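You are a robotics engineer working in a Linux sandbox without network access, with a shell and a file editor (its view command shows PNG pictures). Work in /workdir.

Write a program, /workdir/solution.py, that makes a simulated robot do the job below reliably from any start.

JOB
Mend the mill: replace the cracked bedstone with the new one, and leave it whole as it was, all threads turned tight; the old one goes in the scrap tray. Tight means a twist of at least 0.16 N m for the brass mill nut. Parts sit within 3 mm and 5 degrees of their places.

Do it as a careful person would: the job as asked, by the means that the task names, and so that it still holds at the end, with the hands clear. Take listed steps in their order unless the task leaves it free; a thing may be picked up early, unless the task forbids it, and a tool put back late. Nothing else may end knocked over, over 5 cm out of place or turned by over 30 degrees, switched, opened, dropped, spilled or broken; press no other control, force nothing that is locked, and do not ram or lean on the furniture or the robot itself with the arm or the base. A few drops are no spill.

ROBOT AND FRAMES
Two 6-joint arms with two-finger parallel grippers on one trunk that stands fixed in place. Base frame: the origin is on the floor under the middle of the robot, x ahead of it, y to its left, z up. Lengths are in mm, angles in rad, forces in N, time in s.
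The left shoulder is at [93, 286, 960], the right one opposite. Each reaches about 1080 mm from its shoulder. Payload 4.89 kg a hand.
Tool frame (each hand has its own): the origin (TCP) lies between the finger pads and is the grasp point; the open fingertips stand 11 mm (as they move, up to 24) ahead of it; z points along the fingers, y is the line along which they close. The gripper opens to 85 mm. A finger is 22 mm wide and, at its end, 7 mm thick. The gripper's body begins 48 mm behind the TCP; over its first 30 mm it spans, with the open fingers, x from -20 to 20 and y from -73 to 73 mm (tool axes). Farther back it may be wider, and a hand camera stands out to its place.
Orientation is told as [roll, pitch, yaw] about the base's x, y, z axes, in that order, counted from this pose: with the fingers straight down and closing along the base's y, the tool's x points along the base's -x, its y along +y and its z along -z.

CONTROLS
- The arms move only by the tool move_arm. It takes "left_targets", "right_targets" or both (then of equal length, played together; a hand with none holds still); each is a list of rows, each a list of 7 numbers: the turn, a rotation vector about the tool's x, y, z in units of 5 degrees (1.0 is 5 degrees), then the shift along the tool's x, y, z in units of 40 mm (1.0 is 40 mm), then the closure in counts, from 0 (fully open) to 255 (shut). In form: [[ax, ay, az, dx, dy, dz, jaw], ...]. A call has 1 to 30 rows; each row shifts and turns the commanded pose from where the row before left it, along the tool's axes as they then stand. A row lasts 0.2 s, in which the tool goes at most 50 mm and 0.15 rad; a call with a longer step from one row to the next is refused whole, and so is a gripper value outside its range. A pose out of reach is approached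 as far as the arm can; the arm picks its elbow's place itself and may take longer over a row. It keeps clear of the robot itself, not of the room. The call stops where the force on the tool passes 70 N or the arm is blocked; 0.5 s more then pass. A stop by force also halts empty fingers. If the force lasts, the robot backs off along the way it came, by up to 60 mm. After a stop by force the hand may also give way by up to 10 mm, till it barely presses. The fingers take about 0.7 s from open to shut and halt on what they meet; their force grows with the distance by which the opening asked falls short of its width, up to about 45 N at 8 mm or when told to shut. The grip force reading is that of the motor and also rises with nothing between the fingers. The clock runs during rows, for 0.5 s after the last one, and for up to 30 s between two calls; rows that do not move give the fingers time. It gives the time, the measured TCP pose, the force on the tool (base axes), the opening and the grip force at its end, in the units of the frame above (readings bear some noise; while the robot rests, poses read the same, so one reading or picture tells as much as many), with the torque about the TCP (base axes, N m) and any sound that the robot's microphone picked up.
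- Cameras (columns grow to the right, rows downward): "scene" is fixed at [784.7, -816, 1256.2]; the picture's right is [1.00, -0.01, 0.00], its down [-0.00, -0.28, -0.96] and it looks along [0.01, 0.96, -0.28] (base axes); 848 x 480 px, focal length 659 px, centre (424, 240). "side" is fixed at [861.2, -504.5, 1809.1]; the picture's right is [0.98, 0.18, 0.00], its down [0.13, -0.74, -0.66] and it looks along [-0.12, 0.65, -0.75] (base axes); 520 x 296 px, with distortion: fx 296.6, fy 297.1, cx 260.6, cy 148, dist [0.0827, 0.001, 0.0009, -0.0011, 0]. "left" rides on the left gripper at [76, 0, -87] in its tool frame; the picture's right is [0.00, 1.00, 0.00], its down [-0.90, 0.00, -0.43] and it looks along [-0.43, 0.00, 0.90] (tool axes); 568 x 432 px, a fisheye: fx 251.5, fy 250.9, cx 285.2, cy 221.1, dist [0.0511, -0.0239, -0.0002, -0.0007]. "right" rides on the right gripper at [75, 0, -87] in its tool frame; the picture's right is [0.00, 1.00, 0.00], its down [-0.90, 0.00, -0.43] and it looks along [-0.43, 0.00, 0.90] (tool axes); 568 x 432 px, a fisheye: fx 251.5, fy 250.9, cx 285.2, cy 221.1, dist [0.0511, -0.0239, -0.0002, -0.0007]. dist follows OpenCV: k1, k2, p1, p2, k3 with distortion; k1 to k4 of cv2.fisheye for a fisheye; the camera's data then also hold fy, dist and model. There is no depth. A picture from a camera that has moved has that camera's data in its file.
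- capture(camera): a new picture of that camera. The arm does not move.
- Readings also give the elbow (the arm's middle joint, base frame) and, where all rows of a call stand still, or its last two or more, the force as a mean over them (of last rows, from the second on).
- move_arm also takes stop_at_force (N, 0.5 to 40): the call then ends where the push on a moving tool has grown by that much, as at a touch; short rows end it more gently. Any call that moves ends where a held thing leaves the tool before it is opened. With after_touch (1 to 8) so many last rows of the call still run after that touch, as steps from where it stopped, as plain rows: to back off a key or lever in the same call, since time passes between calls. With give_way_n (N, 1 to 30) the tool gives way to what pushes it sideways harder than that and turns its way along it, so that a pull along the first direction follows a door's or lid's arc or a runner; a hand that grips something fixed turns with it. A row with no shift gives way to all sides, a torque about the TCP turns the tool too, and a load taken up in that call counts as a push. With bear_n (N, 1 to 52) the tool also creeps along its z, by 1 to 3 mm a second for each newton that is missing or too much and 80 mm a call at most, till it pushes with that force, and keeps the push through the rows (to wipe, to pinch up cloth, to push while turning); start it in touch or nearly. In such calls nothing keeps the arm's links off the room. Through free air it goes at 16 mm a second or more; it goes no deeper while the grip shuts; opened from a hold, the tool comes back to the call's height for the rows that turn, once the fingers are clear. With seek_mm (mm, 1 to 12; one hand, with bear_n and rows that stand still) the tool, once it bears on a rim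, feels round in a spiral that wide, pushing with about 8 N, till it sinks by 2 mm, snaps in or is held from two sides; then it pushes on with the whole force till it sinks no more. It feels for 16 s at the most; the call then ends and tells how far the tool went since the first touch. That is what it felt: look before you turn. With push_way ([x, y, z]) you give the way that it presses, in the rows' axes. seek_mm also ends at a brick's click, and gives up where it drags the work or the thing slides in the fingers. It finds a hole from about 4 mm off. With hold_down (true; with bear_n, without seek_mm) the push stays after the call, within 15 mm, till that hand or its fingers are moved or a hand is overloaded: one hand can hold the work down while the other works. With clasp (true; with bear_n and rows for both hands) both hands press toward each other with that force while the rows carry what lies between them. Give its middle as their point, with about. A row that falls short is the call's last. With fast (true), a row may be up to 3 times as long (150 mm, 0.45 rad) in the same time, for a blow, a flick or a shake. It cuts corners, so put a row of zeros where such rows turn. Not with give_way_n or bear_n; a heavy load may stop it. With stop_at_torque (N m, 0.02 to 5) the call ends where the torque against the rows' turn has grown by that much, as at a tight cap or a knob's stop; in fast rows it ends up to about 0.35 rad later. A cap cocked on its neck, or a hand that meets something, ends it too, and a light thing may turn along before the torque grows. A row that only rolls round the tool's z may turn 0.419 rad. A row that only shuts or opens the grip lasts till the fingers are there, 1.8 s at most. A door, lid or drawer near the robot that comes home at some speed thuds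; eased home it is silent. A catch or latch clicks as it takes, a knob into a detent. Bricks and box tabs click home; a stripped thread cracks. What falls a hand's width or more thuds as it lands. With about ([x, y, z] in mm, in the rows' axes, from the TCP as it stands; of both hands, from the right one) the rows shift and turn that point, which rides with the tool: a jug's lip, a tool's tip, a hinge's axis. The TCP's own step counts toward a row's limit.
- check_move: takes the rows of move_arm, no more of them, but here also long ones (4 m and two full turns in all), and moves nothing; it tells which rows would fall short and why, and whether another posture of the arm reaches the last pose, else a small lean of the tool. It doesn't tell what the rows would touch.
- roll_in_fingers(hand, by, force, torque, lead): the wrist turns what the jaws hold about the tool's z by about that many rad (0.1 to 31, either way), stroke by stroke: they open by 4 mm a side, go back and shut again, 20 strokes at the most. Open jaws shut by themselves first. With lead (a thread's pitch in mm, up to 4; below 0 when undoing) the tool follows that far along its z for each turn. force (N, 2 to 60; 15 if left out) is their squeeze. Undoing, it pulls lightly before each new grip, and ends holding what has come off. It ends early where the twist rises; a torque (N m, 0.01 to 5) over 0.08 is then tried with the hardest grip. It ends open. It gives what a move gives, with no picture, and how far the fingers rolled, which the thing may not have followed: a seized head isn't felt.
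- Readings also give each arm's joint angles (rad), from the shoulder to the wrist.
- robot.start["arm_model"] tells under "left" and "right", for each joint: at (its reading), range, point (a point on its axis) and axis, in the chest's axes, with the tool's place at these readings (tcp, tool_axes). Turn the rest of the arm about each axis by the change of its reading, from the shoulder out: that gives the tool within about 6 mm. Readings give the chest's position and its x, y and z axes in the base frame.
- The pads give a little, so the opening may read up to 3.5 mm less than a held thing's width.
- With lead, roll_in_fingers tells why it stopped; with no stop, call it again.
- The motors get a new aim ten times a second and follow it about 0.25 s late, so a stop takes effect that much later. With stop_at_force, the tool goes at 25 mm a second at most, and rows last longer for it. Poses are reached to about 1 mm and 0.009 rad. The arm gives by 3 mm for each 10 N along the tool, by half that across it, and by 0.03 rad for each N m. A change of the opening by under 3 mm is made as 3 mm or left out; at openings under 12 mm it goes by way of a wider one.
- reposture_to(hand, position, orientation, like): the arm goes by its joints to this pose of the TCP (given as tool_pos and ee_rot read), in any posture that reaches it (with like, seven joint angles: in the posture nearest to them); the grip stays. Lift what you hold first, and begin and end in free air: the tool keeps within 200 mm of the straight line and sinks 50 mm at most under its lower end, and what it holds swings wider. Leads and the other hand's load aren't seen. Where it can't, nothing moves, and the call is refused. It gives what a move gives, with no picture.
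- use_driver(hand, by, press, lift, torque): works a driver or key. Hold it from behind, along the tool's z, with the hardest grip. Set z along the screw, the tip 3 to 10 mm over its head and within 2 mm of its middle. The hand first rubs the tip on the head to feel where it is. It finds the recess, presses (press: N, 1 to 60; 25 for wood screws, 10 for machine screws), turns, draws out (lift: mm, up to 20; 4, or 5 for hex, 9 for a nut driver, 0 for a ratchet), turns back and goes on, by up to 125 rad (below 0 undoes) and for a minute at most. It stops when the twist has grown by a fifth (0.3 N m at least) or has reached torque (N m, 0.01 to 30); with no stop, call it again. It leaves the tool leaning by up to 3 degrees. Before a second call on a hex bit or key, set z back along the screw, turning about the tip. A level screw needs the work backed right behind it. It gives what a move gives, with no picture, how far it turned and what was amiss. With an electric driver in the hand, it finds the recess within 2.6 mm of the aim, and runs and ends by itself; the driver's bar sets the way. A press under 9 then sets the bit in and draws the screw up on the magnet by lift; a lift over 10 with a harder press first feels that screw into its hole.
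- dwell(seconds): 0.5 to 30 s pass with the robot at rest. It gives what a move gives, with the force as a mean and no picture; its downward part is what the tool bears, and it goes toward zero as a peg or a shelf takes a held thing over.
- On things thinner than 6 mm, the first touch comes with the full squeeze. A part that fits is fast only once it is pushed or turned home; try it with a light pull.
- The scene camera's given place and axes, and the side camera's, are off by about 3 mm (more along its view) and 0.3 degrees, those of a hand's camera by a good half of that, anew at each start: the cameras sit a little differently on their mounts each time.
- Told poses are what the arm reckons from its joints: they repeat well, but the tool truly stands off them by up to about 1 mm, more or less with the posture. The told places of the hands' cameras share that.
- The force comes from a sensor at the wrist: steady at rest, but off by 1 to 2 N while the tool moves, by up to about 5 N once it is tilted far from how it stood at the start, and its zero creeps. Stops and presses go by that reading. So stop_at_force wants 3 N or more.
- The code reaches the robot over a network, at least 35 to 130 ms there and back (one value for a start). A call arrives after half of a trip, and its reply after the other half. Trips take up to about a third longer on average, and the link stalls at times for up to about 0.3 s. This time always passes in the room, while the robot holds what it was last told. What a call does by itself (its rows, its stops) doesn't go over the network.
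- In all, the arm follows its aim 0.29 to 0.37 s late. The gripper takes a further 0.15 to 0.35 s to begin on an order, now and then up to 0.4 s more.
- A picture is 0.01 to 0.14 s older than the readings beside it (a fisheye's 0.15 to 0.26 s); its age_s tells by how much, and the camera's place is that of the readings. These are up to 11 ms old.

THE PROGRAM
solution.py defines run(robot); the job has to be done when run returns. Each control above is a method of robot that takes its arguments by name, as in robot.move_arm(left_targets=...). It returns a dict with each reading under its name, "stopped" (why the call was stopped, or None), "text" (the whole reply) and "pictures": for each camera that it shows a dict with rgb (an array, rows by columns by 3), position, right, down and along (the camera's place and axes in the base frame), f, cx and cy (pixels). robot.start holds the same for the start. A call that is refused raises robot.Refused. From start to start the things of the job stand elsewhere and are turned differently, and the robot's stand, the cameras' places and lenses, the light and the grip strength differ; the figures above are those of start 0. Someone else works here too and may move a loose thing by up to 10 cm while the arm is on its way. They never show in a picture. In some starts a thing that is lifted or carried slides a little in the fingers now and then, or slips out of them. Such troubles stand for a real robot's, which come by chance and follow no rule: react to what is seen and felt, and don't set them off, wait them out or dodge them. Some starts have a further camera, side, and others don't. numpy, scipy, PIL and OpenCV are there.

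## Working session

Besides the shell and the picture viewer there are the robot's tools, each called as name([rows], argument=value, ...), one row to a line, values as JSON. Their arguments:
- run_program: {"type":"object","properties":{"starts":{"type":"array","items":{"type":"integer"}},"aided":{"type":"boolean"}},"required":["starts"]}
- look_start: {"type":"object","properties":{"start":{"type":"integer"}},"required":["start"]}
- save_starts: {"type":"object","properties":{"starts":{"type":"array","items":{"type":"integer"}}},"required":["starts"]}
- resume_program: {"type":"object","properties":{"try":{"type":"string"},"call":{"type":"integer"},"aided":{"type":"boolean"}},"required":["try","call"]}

Start 0 reads:
t: 0.0
left_tool_pos: [512.1, 392.2, 1163.4]
left_ee_rot: [0.0, 0.0, 0.0]
left_wrist_force: [0.0, 0.0, 0.0]
left_ft_torque: [0.0, 0.0, 0.0]
left_opening: 85.3
left_grip_force: 0.0
left_joint angles: [-0.239, -0.138, 0.0, 1.648, 1.51, 1.571, -0.239]
left_elbow: [5.0, 398.9, 1381.1]
right_tool_pos: [569.3, -167.0, 1146.3]
right_ee_rot: [0.0, -0.002, 0.0]
right_wrist_force: [0.0, 0.0, 0.0]
right_ft_torque: [0.0, 0.0, 0.0]
right_opening: 85.3
right_grip_force: 0.1
right_joint angles: [0.223, 0.143, 0.0, 1.41, 1.553, 1.571, 0.223]
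right_elbow: [117.0, -399.9, 1380.9]
chest position: [0.0, 0.3, 960.2]
chest axes: [[1.0, 0.0, 0.0], [0.0, 1.0, 0.0], [0.0, 0.0, 1.0]]
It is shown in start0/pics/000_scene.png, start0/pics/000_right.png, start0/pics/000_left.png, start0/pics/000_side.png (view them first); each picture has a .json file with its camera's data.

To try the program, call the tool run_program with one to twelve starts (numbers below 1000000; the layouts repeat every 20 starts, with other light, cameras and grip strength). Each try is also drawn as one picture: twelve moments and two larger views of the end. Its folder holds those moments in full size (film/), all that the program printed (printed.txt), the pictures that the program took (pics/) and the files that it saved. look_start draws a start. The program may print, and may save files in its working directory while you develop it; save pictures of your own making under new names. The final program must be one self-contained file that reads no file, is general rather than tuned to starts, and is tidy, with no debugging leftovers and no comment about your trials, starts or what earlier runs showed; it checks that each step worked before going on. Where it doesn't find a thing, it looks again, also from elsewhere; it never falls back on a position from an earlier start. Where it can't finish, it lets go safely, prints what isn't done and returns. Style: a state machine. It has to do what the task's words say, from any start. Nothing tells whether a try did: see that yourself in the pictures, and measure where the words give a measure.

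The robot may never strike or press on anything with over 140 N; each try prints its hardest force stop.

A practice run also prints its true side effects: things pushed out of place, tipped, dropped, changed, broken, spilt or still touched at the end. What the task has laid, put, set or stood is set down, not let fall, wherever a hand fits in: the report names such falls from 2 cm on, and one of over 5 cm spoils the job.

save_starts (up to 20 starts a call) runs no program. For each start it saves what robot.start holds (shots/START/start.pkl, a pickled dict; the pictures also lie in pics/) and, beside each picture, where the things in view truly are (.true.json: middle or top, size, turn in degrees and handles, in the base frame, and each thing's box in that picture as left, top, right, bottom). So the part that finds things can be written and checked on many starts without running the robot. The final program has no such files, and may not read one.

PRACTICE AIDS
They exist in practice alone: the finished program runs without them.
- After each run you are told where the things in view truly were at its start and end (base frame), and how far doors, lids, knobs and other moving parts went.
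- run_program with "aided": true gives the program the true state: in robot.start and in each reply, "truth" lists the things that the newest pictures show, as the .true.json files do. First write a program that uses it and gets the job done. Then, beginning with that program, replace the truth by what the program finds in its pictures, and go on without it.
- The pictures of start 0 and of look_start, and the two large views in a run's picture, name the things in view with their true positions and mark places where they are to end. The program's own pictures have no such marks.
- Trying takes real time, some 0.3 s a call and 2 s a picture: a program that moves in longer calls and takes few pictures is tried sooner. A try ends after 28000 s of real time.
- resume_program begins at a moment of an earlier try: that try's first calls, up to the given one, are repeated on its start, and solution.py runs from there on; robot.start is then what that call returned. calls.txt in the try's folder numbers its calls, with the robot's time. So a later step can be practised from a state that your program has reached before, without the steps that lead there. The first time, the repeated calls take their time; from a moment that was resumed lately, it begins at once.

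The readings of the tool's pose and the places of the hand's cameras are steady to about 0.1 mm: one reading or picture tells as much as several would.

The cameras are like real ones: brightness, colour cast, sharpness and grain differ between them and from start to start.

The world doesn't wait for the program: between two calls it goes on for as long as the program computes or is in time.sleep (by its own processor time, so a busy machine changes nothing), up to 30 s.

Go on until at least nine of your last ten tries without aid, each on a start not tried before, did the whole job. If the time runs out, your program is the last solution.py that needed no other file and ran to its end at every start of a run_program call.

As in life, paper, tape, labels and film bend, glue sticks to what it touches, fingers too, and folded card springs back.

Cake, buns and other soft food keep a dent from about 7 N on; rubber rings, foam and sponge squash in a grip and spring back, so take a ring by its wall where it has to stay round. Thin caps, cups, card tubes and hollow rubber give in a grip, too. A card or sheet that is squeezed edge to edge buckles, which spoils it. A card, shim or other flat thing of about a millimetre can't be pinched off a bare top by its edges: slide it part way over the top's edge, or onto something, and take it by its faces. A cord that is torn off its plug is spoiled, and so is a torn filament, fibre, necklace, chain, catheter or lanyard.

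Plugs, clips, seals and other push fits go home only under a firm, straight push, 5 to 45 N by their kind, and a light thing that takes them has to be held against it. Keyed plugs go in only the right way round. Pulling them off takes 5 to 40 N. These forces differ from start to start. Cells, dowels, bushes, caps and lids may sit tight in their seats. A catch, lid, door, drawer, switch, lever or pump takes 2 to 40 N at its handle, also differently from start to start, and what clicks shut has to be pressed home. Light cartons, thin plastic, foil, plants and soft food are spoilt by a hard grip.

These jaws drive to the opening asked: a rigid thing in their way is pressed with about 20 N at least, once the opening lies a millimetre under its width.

```bash
cd /workdir; ls -laR . | head -50; cat start0/pics/*.json; nproc; free -g; python3 -c "import cv2, numpy, scipy; print(cv2.__version__, numpy.__version__, scipy.__version__)"; python3 --version
```

```text
.:
total 16
drwxr-xr-x  4 agent agent 4096 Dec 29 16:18 .
drwxr-xr-x 22 root  root  4096 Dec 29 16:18 ..
drwxr-xr-x  2 agent agent 4096 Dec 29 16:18 pics
drwxr-xr-x  3 agent agent 4096 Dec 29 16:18 start0

./pics:
total 8
drwxr-xr-x 2 agent agent 4096 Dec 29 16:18 .
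drwxr-xr-x 4 agent agent 4096 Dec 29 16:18 ..

./start0:
total 12
drwxr-xr-x 3 agent agent 4096 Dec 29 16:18 .
drwxr-xr-x 4 agent agent 4096 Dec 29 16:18 ..
drwxr-xr-x 2 agent agent 4096 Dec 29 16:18 pics

./start0/pics:
total 1716
drwxr-xr-x 2 agent agent   4096 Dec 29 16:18 .
drwxr-xr-x 3 agent agent   4096 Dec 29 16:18 ..
-rw-r--r-- 1 agent agent    269 Jan  1  1970 000_left.json
-rw-r--r-- 1 agent agent 373078 Jan  1  1970 000_left.png
-rw-r--r-- 1 agent agent    272 Jan  1  1970 000_right.json
-rw-r--r-- 1 agent agent 391827 Jan  1  1970 000_right.png
-rw-r--r-- 1 agent agent    197 Jan  1  1970 000_scene.json
-rw-r--r-- 1 agent agent 693195 Jan  1  1970 000_scene.png
-rw-r--r-- 1 agent agent    273 Jan  1  1970 000_side.json
-rw-r--r-- 1 agent agent 265128 Jan  1  1970 000_side.png
{"position": [437.0, 392.5, 1250.3], "right": [-0.0019, 1.0, 0.0003], "down": [0.902, 0.0016, 0.4316], "along": [0.4316, 0.0011, -0.902], "f": 251.5, "cx": 285.2, "cy": 221.1, "fy": 250.9, "dist": [0.0511, -0.0239, -0.0002, -0.0007], "model": "fisheye", "age_s": 0.172}{"position": [494.7, -166.4, 1234.1], "right": [-0.0009, 1.0, 0.0004], "down": [0.9017, 0.0007, 0.4323], "along": [0.4323, 0.0008, -0.9017], "f": 251.5, "cx": 285.2, "cy": 221.1, "fy": 250.9, "dist": [0.0511, -0.0239, -0.0002, -0.0007], "model": "fisheye", "age_s": 0.195}{"position": [784.7, -816.0, 1256.2], "right": [0.9999, -0.0138, 0.0], "down": [-0.0039, -0.2826, -0.9592], "along": [0.0132, 0.9591, -0.2827], "f": 659.4, "cx": 424.0, "cy": 240.0, "age_s": 0.087}{"position": [861.2, -504.5, 1809.1], "right": [0.9843, 0.1767, 0.0], "down": [0.1332, -0.7419, -0.6571], "along": [-0.1161, 0.6468, -0.7538], "f": 296.6, "cx": 260.6, "cy": 148.0, "fy": 297.1, "dist": [0.0827, 0.001, 0.0009, -0.0011, 0], "model": "radial", "age_s":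 0.107}2
               total        used        free      shared  buff/cache   available
Mem:               3           0           3           0           0           3
Swap:              0           0           0
4.12.0 2.3.5 1.16.1
Python 3.13.15
```

View /workdir/start0/pics/000_scene.png

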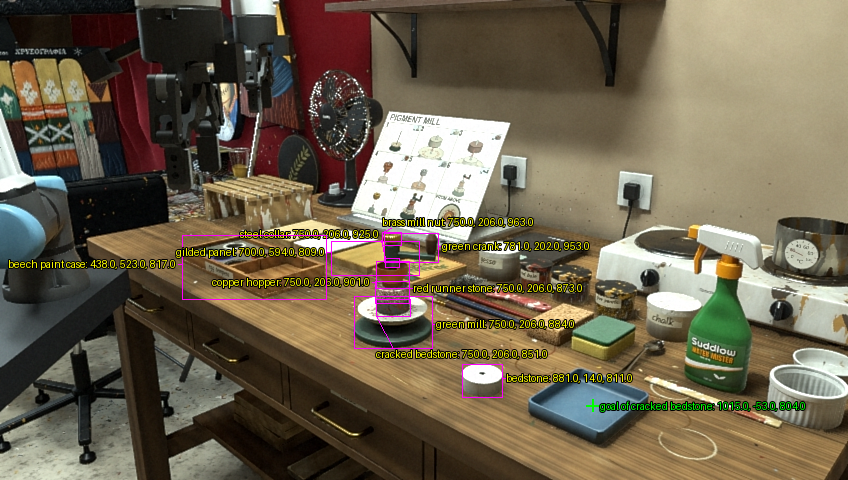

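View /workdir/start0/pics/000_right.png

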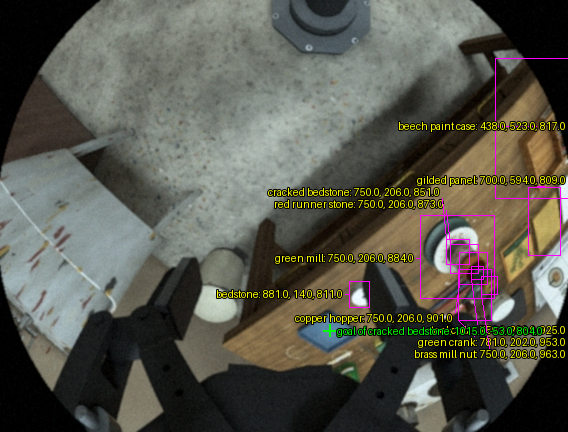

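View /workdir/start0/pics/000_left.png

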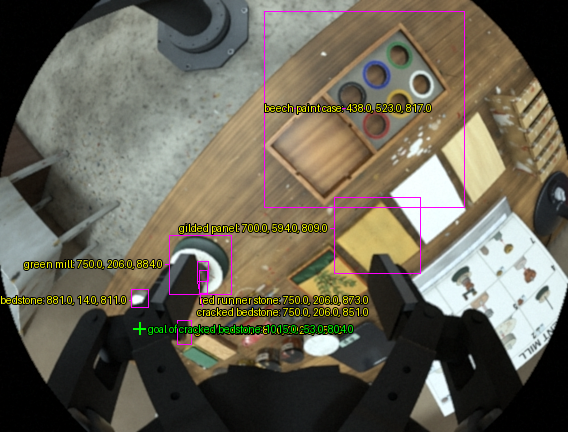

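View /workdir/start0/pics/000_side.png

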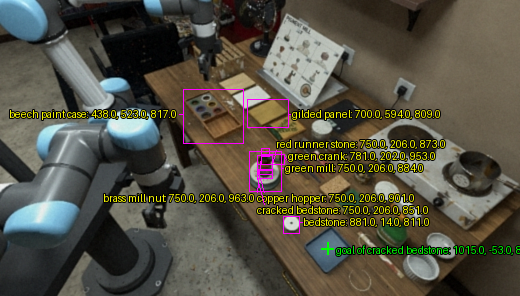

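save_starts(starts=[0,1,2,3,4,5,6,7,8,9,10,11,12,13,14,15,16,17,18,19])

```text
shots/0: start.pkl, pics/000_scene.true.json, pics/000_right.true.json, pics/000_left.true.json, pics/000_side.true.json
shots/1: start.pkl, pics/000_scene.true.json, pics/000_right.true.json, pics/000_left.true.json, pics/000_side.true.json
shots/2: start.pkl, pics/000_scene.true.json, pics/000_right.true.json, pics/000_left.true.json, pics/000_side.true.json
shots/3: start.pkl, pics/000_scene.true.json, pics/000_right.true.json, pics/000_left.true.json, pics/000_side.true.json
shots/4: start.pkl, pics/000_scene.true.json, pics/000_right.true.json, pics/000_left.true.json, pics/000_side.true.json
shots/5: start.pkl, pics/000_scene.true.json, pics/000_right.true.json, pics/000_left.true.json, pics/000_side.true.json
shots/6: start.pkl, pics/000_scene.true.json, pics/000_right.true.json, pics/000_left.true.json, pics/000_side.true.json
shots/7: start.pkl, pics/000_scene.true.json, pics/000_right.true.json, pics/000_left.true.json, pics/000_side.true.json
shots/8: start.pkl, pics/000_scene.true.json, pics/000_right.true.json, pics/000_left.true.json, pics/000_side.true.json
shots/9: start.pkl, pics/000_scene.true.json, pics/000_right.true.json, pics/000_left.true.json, pics/000_side.true.json
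shots/10: start.pkl, pics/000_scene.true.json, pics/000_right.true.json, pics/000_left.true.json, pics/000_side.true.json
shots/11: start.pkl, pics/000_scene.true.json, pics/000_right.true.json, pics/000_left.true.json, pics/000_side.true.json
shots/12: start.pkl, pics/000_scene.true.json, pics/000_right.true.json, pics/000_left.true.json, pics/000_side.true.json
shots/13: start.pkl, pics/000_scene.true.json, pics/000_right.true.json, pics/000_left.true.json, pics/000_side.true.json
shots/14: start.pkl, pics/000_scene.true.json, pics/000_right.true.json, pics/000_left.true.json, pics/000_side.true.json
shots/15: start.pkl, pics/000_scene.true.json, pics/000_right.true.json, pics/000_left.true.json, pics/000_side.true.json
shots/16: start.pkl, pics/000_scene.true.json, pics/000_right.true.json, pics/000_left.true.json, pics/000_side.true.json
shots/17: start.pkl, pics/000_scene.true.json, pics/000_right.true.json, pics/000_left.true.json, pics/000_side.true.json
shots/18: start.pkl, pics/000_scene.true.json, pics/000_right.true.json, pics/000_left.true.json, pics/000_side.true.json
shots/19: start.pkl, pics/000_scene.true.json, pics/000_right.true.json, pics/000_left.true.json, pics/000_side.true.json
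```

```bash
cd /workdir; ls shots/0 shots/0/pics; cat shots/0/pics/000_scene.true.json; echo; python3 -c "
import pickle, pprint
d=pickle.load(open('shots/0/start.pkl','rb'))
for k,v in d.items():
    if k=='pictures':
        for c,p in v.items():
            print(c,{a:(b if a!='rgb' else b.shape) for a,b in p.items()})
    else:
        print(k); pprint.pprint(v,width=200)
"
```

```text
shots/0:
pics
start.pkl

shots/0/pics:
000_left.json
000_left.png
000_left.true.json
000_right.json
000_right.png
000_right.true.json
000_scene.json
000_scene.png
000_scene.true.json
000_side.json
000_side.png
000_side.true.json
{"time_s": 0.0, "things": [{"name": "green mill", "centre": [750.0, 206.0, 884.0], "size": [132.0, 132.0, 168.0], "yaw": -8.0, "tilt": 0, "foot_top_z": [800.0, 968.0], "box": [354, 296, 432, 348]}, {"name": "bedstone", "centre": [881.0, 14.0, 811.0], "size": [56.0, 56.0, 22.0], "yaw": -64.0, "tilt": 0, "foot_top_z": [800.0, 822.0], "box": [462, 364, 502, 397]}, {"name": "red runner stone", "centre": [750.0, 206.0, 873.0], "size": [56.0, 56.0, 22.0], "yaw": -8.0, "tilt": 0, "foot_top_z": [862.0, 884.0], "box": [375, 281, 409, 303]}, {"name": "copper hopper", "centre": [750.0, 206.0, 901.0], "size": [54.0, 54.0, 34.0], "yaw": -8.0, "tilt": 0, "foot_top_z": [884.0, 918.0], "box": [376, 261, 409, 288]}, {"name": "steel collar", "centre": [750.0, 206.0, 925.0], "size": [24.0, 24.0, 14.0], "yaw": -8.0, "tilt": 0, "foot_top_z": [918.0, 932.0], "box": [385, 258, 399, 267]}, {"name": "green crank", "centre": [781.0, 202.0, 953.0], "size": [87.0, 26.0, 44.0], "yaw": -8.0, "tilt": 3, "foot_top_z": [929.0, 977.0], "box": [384, 233, 438, 262]}, {"name": "brass mill nut", "centre": [750.0, 206.0, 963.0], "size": [30.0, 30.0, 16.0], "yaw": -8.0, "tilt": 0, "foot_top_z": [955.0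, 971.0], "box": [382, 232, 401, 245]}, {"name": "cracked bedstone", "centre": [750.0, 206.0, 851.0], "size": [56.0, 56.0, 22.0], "yaw": -8.0, "tilt": 0, "foot_top_z": [840.0, 862.0], "box": [376, 299, 410, 316]}, {"name": "scrap", "top": [1015.0, -53.0, 804.0], "size": [124.0, 104.0], "yaw": 45.0}, {"name": "beech paint case", "centre": [438.0, 523.0, 817.0], "size": [320.0, 150.0, 35.0], "yaw": -45.0, "tilt": 0, "foot_top_z": [800.0, 835.0], "box": [182, 235, 326, 299]}, {"name": "gilded panel", "centre": [700.0, 594.0, 809.0], "size": [120.0, 160.0, 18.0], "yaw": -44.0, "tilt": 0, "foot_top_z": [800.0, 818.0], "box": [331, 241, 419, 275]}]}
stopped
None
text
('t: 0.0\n'
 'left_tool_pos: [512.1, 392.2, 1163.4]\n'
 'left_ee_rot: [0.0, 0.0, 0.0]\n'
 'left_wrist_force: [0.0, 0.0, 0.0]\n'
 'left_ft_torque: [0.0, 0.0, 0.0]\n'
 'left_opening: 85.3\n'
 'left_grip_force: 0.0\n'
 'left_joint angles: [-0.239, -0.138, 0.0, 1.648, 1.51, 1.571, -0.239]\n'
 'left_elbow: [5.0, 398.9, 1381.1]\n'
 'right_tool_pos: [569.3, -167.0, 1146.3]\n'
 'right_ee_rot: [0.0, -0.002, 0.0]\n'
 'right_wrist_force: [0.0, 0.0, 0.0]\n'
 'right_ft_torque: [0.0, 0.0, 0.0]\n'
 'right_opening: 85.3\n'
 'right_grip_force: 0.1\n'
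 'right_joint angles: [0.223, 0.143, 0.0, 1.41, 1.553, 1.571, 0.223]\n'
 'right_elbow: [117.0, -399.9, 1380.9]\n'
 'chest position: [0.0, 0.3, 960.2]\n'
 'chest axes: [[1.0, 0.0, 0.0], [0.0, 1.0, 0.0], [0.0, 0.0, 1.0]]')
t
0.0
left_tool_pos
[512.1, 392.2, 1163.4]
left_ee_rot
[0.0, 0.0, 0.0]
left_wrist_force
[0.0, 0.0, 0.0]
left_ft_torque
[0.0, 0.0, 0.0]
left_opening
85.3
left_grip_force
0.0
left_joint angles
[-0.239, -0.138, 0.0, 1.648, 1.51, 1.571, -0.239]
left_elbow
[5.0, 398.9, 1381.1]
right_tool_pos
[569.3, -167.0, 1146.3]
right_ee_rot
[0.0, -0.002, 0.0]
right_wrist_force
[0.0, 0.0, 0.0]
right_ft_torque
[0.0, 0.0, 0.0]
right_opening
85.3
right_grip_force
0.1
right_joint angles
[0.223, 0.143, 0.0, 1.41, 1.553, 1.571, 0.223]
right_elbow
[117.0, -399.9, 1380.9]
chest position
[0.0, 0.3, 960.2]
chest axes
[[1.0, 0.0, 0.0], [0.0, 1.0, 0.0], [0.0, 0.0, 1.0]]
scene {'position': array([ 784.7, -816. , 1256.2]), 'right': array([ 0.9999, -0.0138,  0.    ]), 'down': array([-0.0039, -0.2826, -0.9592]), 'along': array([ 0.0132,  0.9591, -0.2827]), 'f': 659.4, 'cx': 424.0, 'cy': 240.0, 'age_s': 0.087, 'rgb': (480, 848, 3)}
right {'position': array([ 494.7, -166.4, 1234.1]), 'right': array([-9.e-04,  1.e+00,  4.e-04]), 'down': array([9.017e-01, 7.000e-04, 4.323e-01]), 'along': array([ 4.323e-01,  8.000e-04, -9.017e-01]), 'f': 251.5, 'cx': 285.2, 'cy': 221.1, 'fy': 250.9, 'dist': array([ 0.0511, -0.0239, -0.0002, -0.0007]), 'model': 'fisheye', 'age_s': 0.195, 'rgb': (432, 568, 3)}
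left {'position': array([ 437. ,  392.5, 1250.3]), 'right': array([-1.9e-03,  1.0e+00,  3.0e-04]), 'down': array([0.902 , 0.0016, 0.4316]), 'along': array([ 0.4316,  0.0011, -0.902 ]), 'f': 251.5, 'cx': 285.2, 'cy': 221.1, 'fy': 250.9, 'dist': array([ 0.0511, -0.0239, -0.0002, -0.0007]), 'model': 'fisheye', 'age_s': 0.172, 'rgb': (432, 568, 3)}
side {'position': array([ 861.2, -504.5, 1809.1]), 'right': array([0.9843, 0.1767, 0.    ]), 'down': array([ 0.1332, -0.7419, -0.6571]), 'along': array([-0.1161,  0.6468, -0.7538]), 'f': 296.6, 'cx': 260.6, 'cy': 148.0, 'fy': 297.1, 'dist': array([ 0.0827,  0.001 ,  0.0009, -0.0011,  0.    ]), 'model': 'radial', 'age_s': 0.107, 'rgb': (296, 520, 3)}
arm_model
{'left': {'at': [-0.23876, -0.13875, 0.0, 1.64689, 1.50901, 1.57097, -0.23824],
          'axis': [[0.0, 0.0, -1.0], [-0.2365, 0.9716, 0.0], [0.0, 0.0, 0.0], [-0.2365, 0.9716, 0.0], [0.2365, -0.9716, 0.0], [0.9716, 0.2365, 0.0009], [-0.0008, -0.0004, 1.0]],
          'point': [[60.0, 420.0, 0.0], [92.6, 285.9, 0.0], [92.6, 285.9, 0.0], [4.6, 399.3, 420.9], [384.7, 491.8, 445.5], [414.7, 368.4, 445.5], [512.0, 392.1, 345.6]],
          'range': [[-2.96706, 2.96706], [-1.65806, 1.95477], [0.0, 0.0], [0.03491, 2.86234], [-1.15192, 4.76475], [-2.96706, 2.96706], [-3.05433, 3.05433]],
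          'slides': [False, False, False, False, False, False, False],
          'tcp': [512.1, 392.2, 203.5],
          'tool_axes': [[-1.0, -0.0005, -0.0008], [-0.0005, 1.0, 0.0004], [0.0008, 0.0004, -1.0]]},
 'right': {'at': [0.22323, 0.14242, 0.0, 1.40935, 1.55352, 1.57097, 0.22375],
           'axis': [[0.0, 0.0, 1.0], [-0.2214, 0.9752, 0.0], [0.0, 0.0, 0.0], [-0.2214, 0.9752, 0.0], [0.2214, -0.9752, 0.0], [-0.9752, -0.2214, -0.0016], [0.0016, 0.0002, -1.0]],
           'point': [[60.0, -420.0, 0.0], [29.5, -285.4, 0.0], [29.5, -285.4, 0.0], [117.3, -399.8, 420.7], [499.5, -313.0, 428.1], [471.4, -189.2, 428.1], [569.1, -167.0, 328.3]],
           'range': [[-2.96706, 2.96706], [-1.65806, 1.95477], [0.0, 0.0], [0.03491, 2.86234], [-1.15192, 4.76475], [-2.96706, 2.96706], [-3.05433, 3.05433]],
           'slides': [False, False, False, False, False, False, False],
           'tcp': [569.3, -167.0, 186.2],
           'tool_axes': [[-1.0, 0.0006, -0.0016], [0.0006, 1.0, 0.0002], [0.0016, 0.0002, -1.0]]}}
```

```bash
cd /workdir; python3 -c "
import pickle, json, glob, numpy as np
for s in range(20):
    d=pickle.load(open(f'shots/{s}/start.pkl','rb'))
    T={}
    for f in glob.glob(f'shots/{s}/pics/*.true.json'):
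        for t in json.load(open(f))['things']:
            T[t['name']]=t
    print('---',s,d['left_tool_pos'],d['right_tool_pos'],d['chest position'],list(d['pictures']), d['pictures']['scene']['position'], d['pictures']['scene']['f'],d['pictures']['scene']['rgb'].shape,d['pictures']['left']['rgb'].shape,d['pictures']['left']['f'])
    for n,t in T.items():
        print('   ',n,t.get('centre',t.get('top')),t['size'],t['yaw'],t.get('foot_top_z'),t.get('tilt'))
"
```

```text
--- 0 [512.1, 392.2, 1163.4] [569.3, -167.0, 1146.3] [0.0, 0.3, 960.2] ['scene', 'right', 'left', 'side'] [ 784.7 -816.  1256.2] 659.4 (480, 848, 3) (432, 568, 3) 251.5
    green mill [750.0, 206.0, 884.0] [132.0, 132.0, 168.0] -8.0 [800.0, 968.0] 0
    bedstone [881.0, 14.0, 811.0] [56.0, 56.0, 22.0] -64.0 [800.0, 822.0] 0
    red runner stone [750.0, 206.0, 873.0] [56.0, 56.0, 22.0] -8.0 [862.0, 884.0] 0
    copper hopper [750.0, 206.0, 901.0] [54.0, 54.0, 34.0] -8.0 [884.0, 918.0] 0
    steel collar [750.0, 206.0, 925.0] [24.0, 24.0, 14.0] -8.0 [918.0, 932.0] 0
    green crank [781.0, 202.0, 953.0] [87.0, 26.0, 44.0] -8.0 [929.0, 977.0] 3
    brass mill nut [750.0, 206.0, 963.0] [30.0, 30.0, 16.0] -8.0 [955.0, 971.0] 0
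    cracked bedstone [750.0, 206.0, 851.0] [56.0, 56.0, 22.0] -8.0 [840.0, 862.0] 0
    scrap [1015.0, -53.0, 804.0] [124.0, 104.0] 45.0 None None
    beech paint case [438.0, 523.0, 817.0] [320.0, 150.0, 35.0] -45.0 [800.0, 835.0] 0
    gilded panel [700.0, 594.0, 809.0] [120.0, 160.0, 18.0] -44.0 [800.0, 818.0] 0
--- 1 [509.0, 472.2, 1156.6] [469.5, -65.8, 1166.6] [0.0, -0.0, 960.0] ['scene', 'right', 'left', 'side'] [-308.2  899.9 1367.7] 624.1 (480, 848, 3) (432, 568, 3) 251.5
    green mill [744.0, 233.0, 884.0] [132.0, 132.0, 168.0] -25.0 [800.0, 968.0] 0
    bedstone [873.0, 173.0, 811.0] [56.0, 56.0, 22.0] 57.0 [800.0, 822.0] 0
    red runner stone [744.0, 233.0, 873.0] [56.0, 56.0, 22.0] -25.0 [862.0, 884.0] 0
    copper hopper [744.0, 233.0, 901.0] [54.0, 54.0, 34.0] -25.0 [884.0, 918.0] 0
    steel collar [744.0, 233.0, 925.0] [24.0, 24.0, 14.0] -25.0 [918.0, 932.0] 0
    green crank [773.0, 220.0, 953.0] [87.0, 26.0, 44.0] -25.0 [929.0, 977.0] 3
    brass mill nut [744.0, 233.0, 963.0] [30.0, 30.0, 16.0] -25.0 [955.0, 971.0] 0
    cracked bedstone [744.0, 233.0, 851.0] [56.0, 56.0, 22.0] -25.0 [840.0, 862.0] 0
    scrap [909.0, 53.0, 804.0] [124.0, 104.0] 45.0 None None
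    finished olive panel [693.0, 601.0, 809.0] [120.0, 160.0, 18.0] -47.0 [800.0, 818.0] 0
    gilded panel [594.0, 700.0, 809.0] [120.0, 160.0, 18.0] -44.0 [800.0, 818.0] 0
    beech paint case [332.0, 629.0, 817.0] [320.0, 150.0, 35.0] -45.0 [800.0, 835.0] 0
    agate burnisher [762.0, 395.0, 806.0] [176.0, 12.0, 12.0] 135.0 [799.0, 813.0] 1
--- 2 [452.9, 415.4, 1158.2] [473.1, -35.3, 1153.7] [-0.1, -0.0, 960.0] ['scene', 'right', 'left', 'side'] [  842.1 -1004.6  1520.5] 659.4 (480, 848, 3) (432, 568, 3) 251.5
    green mill [687.0, 221.0, 884.0] [132.0, 132.0, 168.0] -42.0 [800.0, 968.0] 0
    bedstone [773.0, 107.0, 811.0] [56.0, 56.0, 22.0] -10.0 [800.0, 822.0] 0
    red runner stone [687.0, 221.0, 873.0] [56.0, 56.0, 22.0] -42.0 [862.0, 884.0] 0
    copper hopper [687.0, 221.0, 901.0] [54.0, 54.0, 34.0] -42.0 [884.0, 918.0] 0
    steel collar [687.0, 221.0, 925.0] [24.0, 24.0, 14.0] -42.0 [918.0, 932.0] 0
    green crank [710.0, 200.0, 953.0] [87.0, 26.0, 44.0] -42.0 [929.0, 977.0] 3
    brass mill nut [687.0, 221.0, 963.0] [30.0, 30.0, 16.0] -42.0 [955.0, 971.0] 0
    cracked bedstone [687.0, 221.0, 851.0] [56.0, 56.0, 22.0] -42.0 [840.0, 862.0] 0
    scrap [944.0, 18.0, 804.0] [124.0, 104.0] 45.0 None None
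    beech paint case [368.0, 594.0, 817.0] [320.0, 150.0, 35.0] -45.0 [800.0, 835.0] 0
--- 3 [473.6, -24.5, 1137.6] [380.7, -488.8, 1179.8] [0.1, 0.0, 960.0] ['scene', 'right', 'left', 'side'] [ -191.2 -1280.9  1442.2] 659.4 (480, 848, 3) (432, 568, 3) 251.5
    green mill [559.0, -308.0, 884.0] [132.0, 132.0, 168.0] -80.0 [800.0, 968.0] 0
    bedstone [558.0, -518.0, 811.0] [56.0, 56.0, 22.0] 60.0 [800.0, 822.0] 0
    red runner stone [559.0, -308.0, 873.0] [56.0, 56.0, 22.0] -80.0 [862.0, 884.0] 0
    copper hopper [559.0, -308.0, 901.0] [54.0, 54.0, 34.0] -80.0 [884.0, 918.0] 0
    steel collar [559.0, -308.0, 925.0] [24.0, 24.0, 14.0] -80.0 [918.0, 932.0] 0
    green crank [564.0, -339.0, 953.0] [87.0, 26.0, 44.0] -79.0 [929.0, 977.0] 3
    brass mill nut [559.0, -308.0, 963.0] [30.0, 30.0, 16.0] -79.0 [955.0, 971.0] 0
    cracked bedstone [559.0, -308.0, 851.0] [56.0, 56.0, 22.0] -80.0 [840.0, 862.0] 0
    scrap [580.0, -655.0, 804.0] [124.0, 104.0] 0.0 None None
    beech paint case [580.0, 160.0, 817.0] [320.0, 150.0, 35.0] -90.0 [800.0, 835.0] 0
--- 4 [451.8, 331.5, 1224.7] [473.0, -36.7, 1146.2] [0.2, 0.1, 959.8] ['scene', 'right', 'left', 'side'] [1036.8 -678.3 1274.7] 619.5 (480, 848, 3) (432, 568, 3) 251.5
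    green mill [732.0, 234.0, 884.0] [132.0, 132.0, 168.0] -120.0 [800.0, 968.0] 0
    bedstone [927.0, 211.0, 811.0] [56.0, 56.0, 22.0] 15.0 [800.0, 822.0] 0
    red runner stone [732.0, 234.0, 873.0] [56.0, 56.0, 22.0] -120.0 [862.0, 884.0] 0
    copper hopper [732.0, 234.0, 901.0] [54.0, 54.0, 34.0] -120.0 [884.0, 918.0] 0
    steel collar [732.0, 234.0, 925.0] [24.0, 24.0, 14.0] -120.0 [918.0, 932.0] 0
    green crank [716.0, 207.0, 953.0] [87.0, 26.0, 44.0] -120.0 [929.0, 977.0] 3
    brass mill nut [732.0, 234.0, 963.0] [30.0, 30.0, 16.0] -120.0 [955.0, 971.0] 0
    cracked bedstone [732.0, 234.0, 851.0] [56.0, 56.0, 22.0] -120.0 [840.0, 862.0] 0
    scrap [952.0, 24.0, 804.0] [124.0, 104.0] 139.0 None None
--- 5 [414.0, 377.6, 1222.3] [387.7, -7.3, 1198.7] [-0.1, 0.0, 959.9] ['scene', 'right', 'left', 'side'] [-159.5 1068.  1344.7] 614.2 (480, 848, 3) (432, 568, 3) 251.5
    green mill [745.0, 305.0, 884.0] [132.0, 132.0, 168.0] -23.0 [800.0, 968.0] 0
    bedstone [858.0, 180.0, 811.0] [56.0, 56.0, 22.0] -47.0 [800.0, 822.0] 0
    red runner stone [745.0, 305.0, 873.0] [56.0, 56.0, 22.0] -23.0 [862.0, 884.0] 0
    copper hopper [745.0, 305.0, 901.0] [54.0, 54.0, 34.0] -23.0 [884.0, 918.0] 0
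    steel collar [745.0, 305.0, 925.0] [24.0, 24.0, 14.0] -23.0 [918.0, 932.0] 0
    green crank [774.0, 292.0, 953.0] [87.0, 26.0, 44.0] -23.0 [929.0, 977.0] 3
    brass mill nut [745.0, 305.0, 963.0] [30.0, 30.0, 16.0] -23.0 [955.0, 971.0] 0
    cracked bedstone [745.0, 305.0, 851.0] [56.0, 56.0, 22.0] -23.0 [840.0, 862.0] 0
    scrap [950.0, 62.0, 804.0] [124.0, 104.0] -5.0 None None
--- 6 [485.2, 365.9, 1153.1] [462.1, -106.0, 1180.4] [0.0, -0.1, 959.9] ['scene', 'right', 'left', 'side'] [ 668.1 -850.2 1198.8] 659.4 (480, 848, 3) (432, 568, 3) 251.5
    green mill [779.0, 186.0, 884.0] [132.0, 132.0, 168.0] -75.0 [800.0, 968.0] 0
    bedstone [908.0, 36.0, 811.0] [56.0, 56.0, 22.0] 109.0 [800.0, 822.0] 0
    red runner stone [779.0, 186.0, 873.0] [56.0, 56.0, 22.0] -75.0 [862.0, 884.0] 0
    copper hopper [779.0, 186.0, 901.0] [54.0, 54.0, 34.0] -75.0 [884.0, 918.0] 0
    steel collar [779.0, 186.0, 925.0] [24.0, 24.0, 14.0] -75.0 [918.0, 932.0] 0
    green crank [787.0, 156.0, 953.0] [87.0, 26.0, 44.0] -75.0 [929.0, 977.0] 3
    brass mill nut [779.0, 186.0, 963.0] [30.0, 30.0, 16.0] -75.0 [955.0, 971.0] 0
    cracked bedstone [779.0, 186.0, 851.0] [56.0, 56.0, 22.0] -75.0 [840.0, 862.0] 0
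    scrap [1015.0, -53.0, 804.0] [124.0, 104.0] 45.0 None None
    beech paint case [438.0, 523.0, 817.0] [320.0, 150.0, 35.0] -45.0 [800.0, 835.0] 0
--- 7 [600.5, 440.3, 1170.7] [473.7, -18.6, 1155.1] [-0.2, 0.1, 959.9] ['scene', 'right', 'left', 'side'] [1056.6 -703.  1237.5] 635.2 (480, 848, 3) (432, 568, 3) 251.5
    green mill [752.0, 278.0, 884.0] [132.0, 132.0, 168.0] -6.0 [800.0, 968.0] 0
    bedstone [913.0, 128.0, 811.0] [56.0, 56.0, 22.0] 58.0 [800.0, 822.0] 0
    red runner stone [752.0, 278.0, 873.0] [56.0, 56.0, 22.0] -6.0 [862.0, 884.0] 0
    copper hopper [752.0, 278.0, 901.0] [54.0, 54.0, 34.0] -6.0 [884.0, 918.0] 0
    steel collar [752.0, 278.0, 925.0] [24.0, 24.0, 14.0] -6.0 [918.0, 932.0] 0
    green crank [784.0, 275.0, 953.0] [87.0, 26.0, 44.0] -6.0 [929.0, 977.0] 3
    brass mill nut [752.0, 278.0, 963.0] [30.0, 30.0, 16.0] -6.0 [955.0, 971.0] 0
    cracked bedstone [752.0, 278.0, 851.0] [56.0, 56.0, 22.0] -6.0 [840.0, 862.0] 0
    scrap [1015.0, 18.0, 804.0] [124.0, 104.0] 45.0 None None
    finished olive panel [799.0, 566.0, 809.0] [120.0, 160.0, 18.0] -47.0 [800.0, 818.0] 0
    beech paint case [438.0, 594.0, 817.0] [320.0, 150.0, 35.0] -45.0 [800.0, 835.0] 0
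    gilded panel [700.0, 665.0, 809.0] [120.0, 160.0, 18.0] -44.0 [800.0, 818.0] 0
--- 8 [517.2, 323.1, 1205.4] [540.1, -150.5, 1138.6] [-0.1, 0.2, 960.0] ['scene', 'right', 'left', 'side'] [1016.9 -727.3 1283.4] 626.8 (480, 848, 3) (432, 568, 3) 251.5
    green mill [739.0, 193.0, 884.0] [132.0, 132.0, 168.0] -89.0 [800.0, 968.0] 0
    bedstone [810.0, 33.0, 811.0] [56.0, 56.0, 22.0] -123.0 [800.0, 822.0] 0
    red runner stone [739.0, 193.0, 873.0] [56.0, 56.0, 22.0] -89.0 [862.0, 884.0] 0
    copper hopper [739.0, 193.0, 901.0] [54.0, 54.0, 34.0] -89.0 [884.0, 918.0] 0
    steel collar [739.0, 193.0, 925.0] [24.0, 24.0, 14.0] -89.0 [918.0, 932.0] 0
    green crank [740.0, 162.0, 953.0] [87.0, 26.0, 44.0] -89.0 [929.0, 977.0] 3
    brass mill nut [739.0, 193.0, 963.0] [30.0, 30.0, 16.0] -89.0 [955.0, 971.0] 0
    cracked bedstone [739.0, 193.0, 851.0] [56.0, 56.0, 22.0] -89.0 [840.0, 862.0] 0
    scrap [979.0, -18.0, 804.0] [124.0, 104.0] 45.0 None None
--- 9 [428.3, 419.3, 1185.3] [471.2, -50.3, 1162.9] [0.1, -0.0, 960.0] ['scene', 'right', 'left', 'side'] [  869.4 -1051.3  1520.9] 659.4 (480, 848, 3) (432, 568, 3) 251.5
    green mill [777.0, 333.0, 884.0] [132.0, 132.0, 168.0] -102.0 [800.0, 968.0] 0
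    bedstone [888.0, 178.0, 811.0] [56.0, 56.0, 22.0] -1.0 [800.0, 822.0] 0
    red runner stone [777.0, 333.0, 873.0] [56.0, 56.0, 22.0] -102.0 [862.0, 884.0] 0
    copper hopper [777.0, 333.0, 901.0] [54.0, 54.0, 34.0] -102.0 [884.0, 918.0] 0
    steel collar [777.0, 333.0, 925.0] [24.0, 24.0, 14.0] -102.0 [918.0, 932.0] 0
    green crank [770.0, 302.0, 953.0] [87.0, 26.0, 44.0] -102.0 [929.0, 977.0] 3
    brass mill nut [777.0, 333.0, 963.0] [30.0, 30.0, 16.0] -102.0 [955.0, 971.0] 0
    cracked bedstone [777.0, 333.0, 851.0] [56.0, 56.0, 22.0] -102.0 [840.0, 862.0] 0
    scrap [1050.0, 53.0, 804.0] [124.0, 104.0] 45.0 None None
    beech paint case [474.0, 629.0, 817.0] [320.0, 150.0, 35.0] -45.0 [800.0, 835.0] 0
--- 10 [576.2, 532.7, 1176.8] [471.9, 47.5, 1170.3] [-0.0, 0.0, 960.1] ['scene', 'right', 'left', 'side'] [-621.4 1051.6 1348.1] 659.4 (480, 848, 3) (432, 568, 3) 251.5
    green mill [734.0, 363.0, 884.0] [132.0, 132.0, 168.0] -59.0 [800.0, 968.0] 0
    bedstone [761.0, 207.0, 811.0] [56.0, 56.0, 22.0] 140.0 [800.0, 822.0] 0
    red runner stone [734.0, 363.0, 873.0] [56.0, 56.0, 22.0] -59.0 [862.0, 884.0] 0
    copper hopper [734.0, 363.0, 901.0] [54.0, 54.0, 34.0] -59.0 [884.0, 918.0] 0
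    steel collar [734.0, 363.0, 925.0] [24.0, 24.0, 14.0] -59.0 [918.0, 932.0] 0
    green crank [750.0, 336.0, 953.0] [87.0, 26.0, 44.0] -59.0 [929.0, 977.0] 3
    brass mill nut [734.0, 363.0, 963.0] [30.0, 30.0, 16.0] -59.0 [955.0, 971.0] 0
    cracked bedstone [734.0, 363.0, 851.0] [56.0, 56.0, 22.0] -59.0 [840.0, 862.0] 0
    scrap [947.0, 147.0, 804.0] [124.0, 104.0] 166.0 None None
    finished olive panel [763.0, 672.0, 809.0] [120.0, 160.0, 18.0] -47.0 [800.0, 818.0] 0
    gilded panel [664.0, 771.0, 809.0] [120.0, 160.0, 18.0] -44.0 [800.0, 818.0] 0
    beech paint case [403.0, 700.0, 817.0] [320.0, 150.0, 35.0] -45.0 [800.0, 835.0] 0
--- 11 [479.3, 290.5, 1230.9] [521.7, -204.8, 1189.2] [0.0, 0.0, 960.2] ['scene', 'right', 'left', 'side'] [-111.7  875.9 1387.2] 618.3 (480, 848, 3) (432, 568, 3) 251.5
    green mill [811.0, 133.0, 884.0] [132.0, 132.0, 168.0] -18.0 [800.0, 968.0] 0
    bedstone [945.0, 0.0, 811.0] [56.0, 56.0, 22.0] -57.0 [800.0, 822.0] 0
    red runner stone [811.0, 133.0, 873.0] [56.0, 56.0, 22.0] -18.0 [862.0, 884.0] 0
    copper hopper [811.0, 133.0, 901.0] [54.0, 54.0, 34.0] -18.0 [884.0, 918.0] 0
    steel collar [811.0, 133.0, 925.0] [24.0, 24.0, 14.0] -18.0 [918.0, 932.0] 0
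    green crank [842.0, 124.0, 953.0] [87.0, 26.0, 44.0] -18.0 [929.0, 977.0] 3
    brass mill nut [811.0, 133.0, 963.0] [30.0, 30.0, 16.0] -18.0 [955.0, 971.0] 0
    cracked bedstone [811.0, 133.0, 851.0] [56.0, 56.0, 22.0] -18.0 [840.0, 862.0] 0
    scrap [1050.0, -88.0, 804.0] [124.0, 104.0] 45.0 None None
--- 12 [474.1, -11.8, 1163.2] [366.3, -489.0, 1196.3] [-0.1, -0.0, 960.0] ['scene', 'right', 'left', 'side'] [   9.2  522.5 1217.8] 624.0 (480, 848, 3) (432, 568, 3) 251.5
    green mill [622.0, -259.0, 884.0] [132.0, 132.0, 168.0] -102.0 [800.0, 968.0] 0
    bedstone [613.0, -585.0, 811.0] [56.0, 56.0, 22.0] -145.0 [800.0, 822.0] 0
    red runner stone [622.0, -259.0, 873.0] [56.0, 56.0, 22.0] -102.0 [862.0, 884.0] 0
    copper hopper [622.0, -259.0, 901.0] [54.0, 54.0, 34.0] -102.0 [884.0, 918.0] 0
    steel collar [622.0, -259.0, 925.0] [24.0, 24.0, 14.0] -102.0 [918.0, 932.0] 0
    green crank [615.0, -290.0, 953.0] [87.0, 26.0, 44.0] -102.0 [929.0, 977.0] 3
    brass mill nut [622.0, -259.0, 963.0] [30.0, 30.0, 16.0] -102.0 [955.0, 971.0] 0
    cracked bedstone [622.0, -259.0, 851.0] [56.0, 56.0, 22.0] -102.0 [840.0, 862.0] 0
    scrap [630.0, -705.0, 804.0] [124.0, 104.0] 0.0 None None
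    beech paint case [630.0, 110.0, 817.0] [320.0, 150.0, 35.0] -90.0 [800.0, 835.0] 0
--- 13 [410.3, 481.0, 1176.8] [474.1, 11.7, 1162.5] [-0.1, -0.0, 959.9] ['scene', 'right', 'left', 'side'] [ 716.9 -993.4 1399.6] 659.4 (480, 848, 3) (432, 568, 3) 251.5
    green mill [687.0, 401.0, 884.0] [132.0, 132.0, 168.0] -19.0 [800.0, 968.0] 0
    bedstone [781.0, 281.0, 811.0] [56.0, 56.0, 22.0] -176.0 [800.0, 822.0] 0
    red runner stone [687.0, 401.0, 873.0] [56.0, 56.0, 22.0] -19.0 [862.0, 884.0] 0
    copper hopper [687.0, 401.0, 901.0] [54.0, 54.0, 34.0] -19.0 [884.0, 918.0] 0
    steel collar [687.0, 401.0, 925.0] [24.0, 24.0, 14.0] -19.0 [918.0, 932.0] 0
    green crank [717.0, 391.0, 953.0] [87.0, 26.0, 44.0] -19.0 [929.0, 977.0] 3
    brass mill nut [687.0, 401.0, 963.0] [30.0, 30.0, 16.0] -19.0 [955.0, 971.0] 0
    cracked bedstone [687.0, 401.0, 851.0] [56.0, 56.0, 22.0] -19.0 [840.0, 862.0] 0
    scrap [979.0, 124.0, 804.0] [124.0, 104.0] 45.0 None None
    beech paint case [403.0, 700.0, 817.0] [320.0, 150.0, 35.0] -45.0 [800.0, 835.0] 0
--- 14 [497.5, 443.9, 1159.4] [466.8, -83.6, 1177.1] [-0.1, -0.1, 959.9] ['scene', 'right', 'left', 'side'] [-301.7  870.6 1329.1] 596.6 (480, 848, 3) (432, 568, 3) 251.5
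    green mill [767.0, 259.0, 884.0] [132.0, 132.0, 168.0] -87.0 [800.0, 968.0] 0
    bedstone [865.0, 104.0, 811.0] [56.0, 56.0, 22.0] -95.0 [800.0, 822.0] 0
    red runner stone [767.0, 259.0, 873.0] [56.0, 56.0, 22.0] -87.0 [862.0, 884.0] 0
    copper hopper [767.0, 259.0, 901.0] [54.0, 54.0, 34.0] -87.0 [884.0, 918.0] 0
    steel collar [767.0, 259.0, 925.0] [24.0, 24.0, 14.0] -87.0 [918.0, 932.0] 0
    green crank [768.0, 227.0, 953.0] [87.0, 26.0, 44.0] -87.0 [929.0, 977.0] 3
    brass mill nut [767.0, 259.0, 963.0] [30.0, 30.0, 16.0] -87.0 [955.0, 971.0] 0
    cracked bedstone [767.0, 259.0, 851.0] [56.0, 56.0, 22.0] -87.0 [840.0, 862.0] 0
    scrap [979.0, 53.0, 804.0] [124.0, 104.0] 45.0 None None
    beech paint case [403.0, 629.0, 817.0] [320.0, 150.0, 35.0] -45.0 [800.0, 835.0] 0
--- 15 [437.7, 349.3, 1155.5] [465.8, -90.5, 1191.5] [0.1, 0.2, 959.7] ['scene', 'right', 'left', 'side'] [ 910.8 -697.3 1234.8] 646.3 (480, 848, 3) (432, 568, 3) 251.5
    green mill [717.0, 268.0, 884.0] [132.0, 132.0, 168.0] -23.0 [800.0, 968.0] 0
    bedstone [764.0, 48.0, 811.0] [56.0, 56.0, 22.0] -143.0 [800.0, 822.0] 0
    red runner stone [717.0, 268.0, 873.0] [56.0, 56.0, 22.0] -23.0 [862.0, 884.0] 0
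    copper hopper [717.0, 268.0, 901.0] [54.0, 54.0, 34.0] -23.0 [884.0, 918.0] 0
    steel collar [717.0, 268.0, 925.0] [24.0, 24.0, 14.0] -23.0 [918.0, 932.0] 0
    green crank [746.0, 256.0, 953.0] [87.0, 26.0, 44.0] -23.0 [929.0, 977.0] 3
    brass mill nut [717.0, 268.0, 963.0] [30.0, 30.0, 16.0] -23.0 [955.0, 971.0] 0
    cracked bedstone [717.0, 268.0, 851.0] [56.0, 56.0, 22.0] -23.0 [840.0, 862.0] 0
    scrap [911.0, 43.0, 804.0] [124.0, 104.0] -137.0 None None
    beech paint case [368.0, 594.0, 817.0] [320.0, 150.0, 35.0] -45.0 [800.0, 835.0] 0
--- 16 [505.8, 352.7, 1232.4] [382.9, -62.4, 1202.4] [0.1, -0.1, 960.1] ['scene', 'right', 'left', 'side'] [ -57.6 1062.9 1240.5] 633.5 (480, 848, 3) (432, 568, 3) 251.5
    green mill [761.0, 208.0, 884.0] [132.0, 132.0, 168.0] -68.0 [800.0, 968.0] 0
    bedstone [866.0, 21.0, 811.0] [56.0, 56.0, 22.0] -161.0 [800.0, 822.0] 0
    red runner stone [761.0, 208.0, 873.0] [56.0, 56.0, 22.0] -68.0 [862.0, 884.0] 0
    copper hopper [761.0, 208.0, 901.0] [54.0, 54.0, 34.0] -68.0 [884.0, 918.0] 0
    steel collar [761.0, 208.0, 925.0] [24.0, 24.0, 14.0] -68.0 [918.0, 932.0] 0
    green crank [772.0, 179.0, 953.0] [87.0, 26.0, 44.0] -68.0 [929.0, 977.0] 3
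    brass mill nut [761.0, 208.0, 963.0] [30.0, 30.0, 16.0] -68.0 [955.0, 971.0] 0
    cracked bedstone [761.0, 208.0, 851.0] [56.0, 56.0, 22.0] -68.0 [840.0, 862.0] 0
    scrap [1015.0, -53.0, 804.0] [124.0, 104.0] 45.0 None None
--- 17 [385.9, -46.7, 1208.2] [370.1, -420.9, 1225.0] [0.0, 0.1, 959.9] ['scene', 'right', 'left', 'side'] [ 628.2  842.8 1377.2] 609.9 (480, 848, 3) (432, 568, 3) 251.5
    green mill [626.0, -304.0, 884.0] [132.0, 132.0, 168.0] -104.0 [800.0, 968.0] 0
    bedstone [695.0, -487.0, 811.0] [56.0, 56.0, 22.0] 155.0 [800.0, 822.0] 0
    red runner stone [626.0, -304.0, 873.0] [56.0, 56.0, 22.0] -104.0 [862.0, 884.0] 0
    copper hopper [626.0, -304.0, 901.0] [54.0, 54.0, 34.0] -104.0 [884.0, 918.0] 0
    steel collar [626.0, -304.0, 925.0] [24.0, 24.0, 14.0] -104.0 [918.0, 932.0] 0
    green crank [618.0, -335.0, 953.0] [87.0, 26.0, 44.0] -104.0 [929.0, 977.0] 3
    brass mill nut [626.0, -304.0, 963.0] [30.0, 30.0, 16.0] -104.0 [955.0, 971.0] 0
    cracked bedstone [626.0, -304.0, 851.0] [56.0, 56.0, 22.0] -104.0 [840.0, 862.0] 0
    scrap [630.0, -605.0, 804.0] [124.0, 104.0] 0.0 None None
--- 18 [386.2, -40.3, 1199.3] [454.8, -561.9, 1150.5] [-0.2, -0.1, 959.9] ['scene', 'right', 'left', 'side'] [ 435.9  743.8 1457.9] 659.4 (480, 848, 3) (432, 568, 3) 251.5
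    green mill [556.0, -206.0, 884.0] [132.0, 132.0, 168.0] -128.0 [800.0, 968.0] 0
    bedstone [536.0, -423.0, 811.0] [56.0, 56.0, 22.0] -30.0 [800.0, 822.0] 0
    red runner stone [556.0, -206.0, 873.0] [56.0, 56.0, 22.0] -128.0 [862.0, 884.0] 0
    copper hopper [556.0, -206.0, 901.0] [54.0, 54.0, 34.0] -128.0 [884.0, 918.0] 0
    steel collar [556.0, -206.0, 925.0] [24.0, 24.0, 14.0] -128.0 [918.0, 932.0] 0
    green crank [537.0, -231.0, 953.0] [87.0, 26.0, 44.0] -128.0 [929.0, 977.0] 3
    brass mill nut [556.0, -206.0, 963.0] [30.0, 30.0, 16.0] -128.0 [955.0, 971.0] 0
    cracked bedstone [556.0, -206.0, 851.0] [56.0, 56.0, 22.0] -128.0 [840.0, 862.0] 0
    scrap [580.0, -655.0, 804.0] [124.0, 104.0] 0.0 None None
    scrap tray [580.0, -655.0, 811.0] [130.0, 110.0, 22.0] 0.0 [800.0, 822.0] 0Traceback (most recent call last):
  File "<string>", line 11, in <module>
    print('   ',n,t.get('centre',t.get('top')),t['size'],t['yaw'],t.get('foot_top_z'),t.get('tilt'))
                                               ~^^^^^^^^
KeyError: 'size'
```

```bash
cd /workdir; mkdir -p v; python3 -c "
import cv2, numpy as np
for k in range(5):
    ims=[cv2.imread(f'shots/{s}/pics/000_scene.png') for s in range(4*k,4*k+4)]
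    ims=[cv2.resize(i,(848,480)) for i in ims]
    cv2.imwrite(f'v/scenes{k}.png',np.vstack([np.hstack(ims[:2]),np.hstack(ims[2:])]))
im=cv2.imread('shots/0/pics/000_scene.png')
cv2.imwrite('v/z0.png',cv2.resize(im[100:400,320:560],None,fx=4,fy=4,interpolation=cv2.INTER_CUBIC))
"
```

```text
(no output)
```

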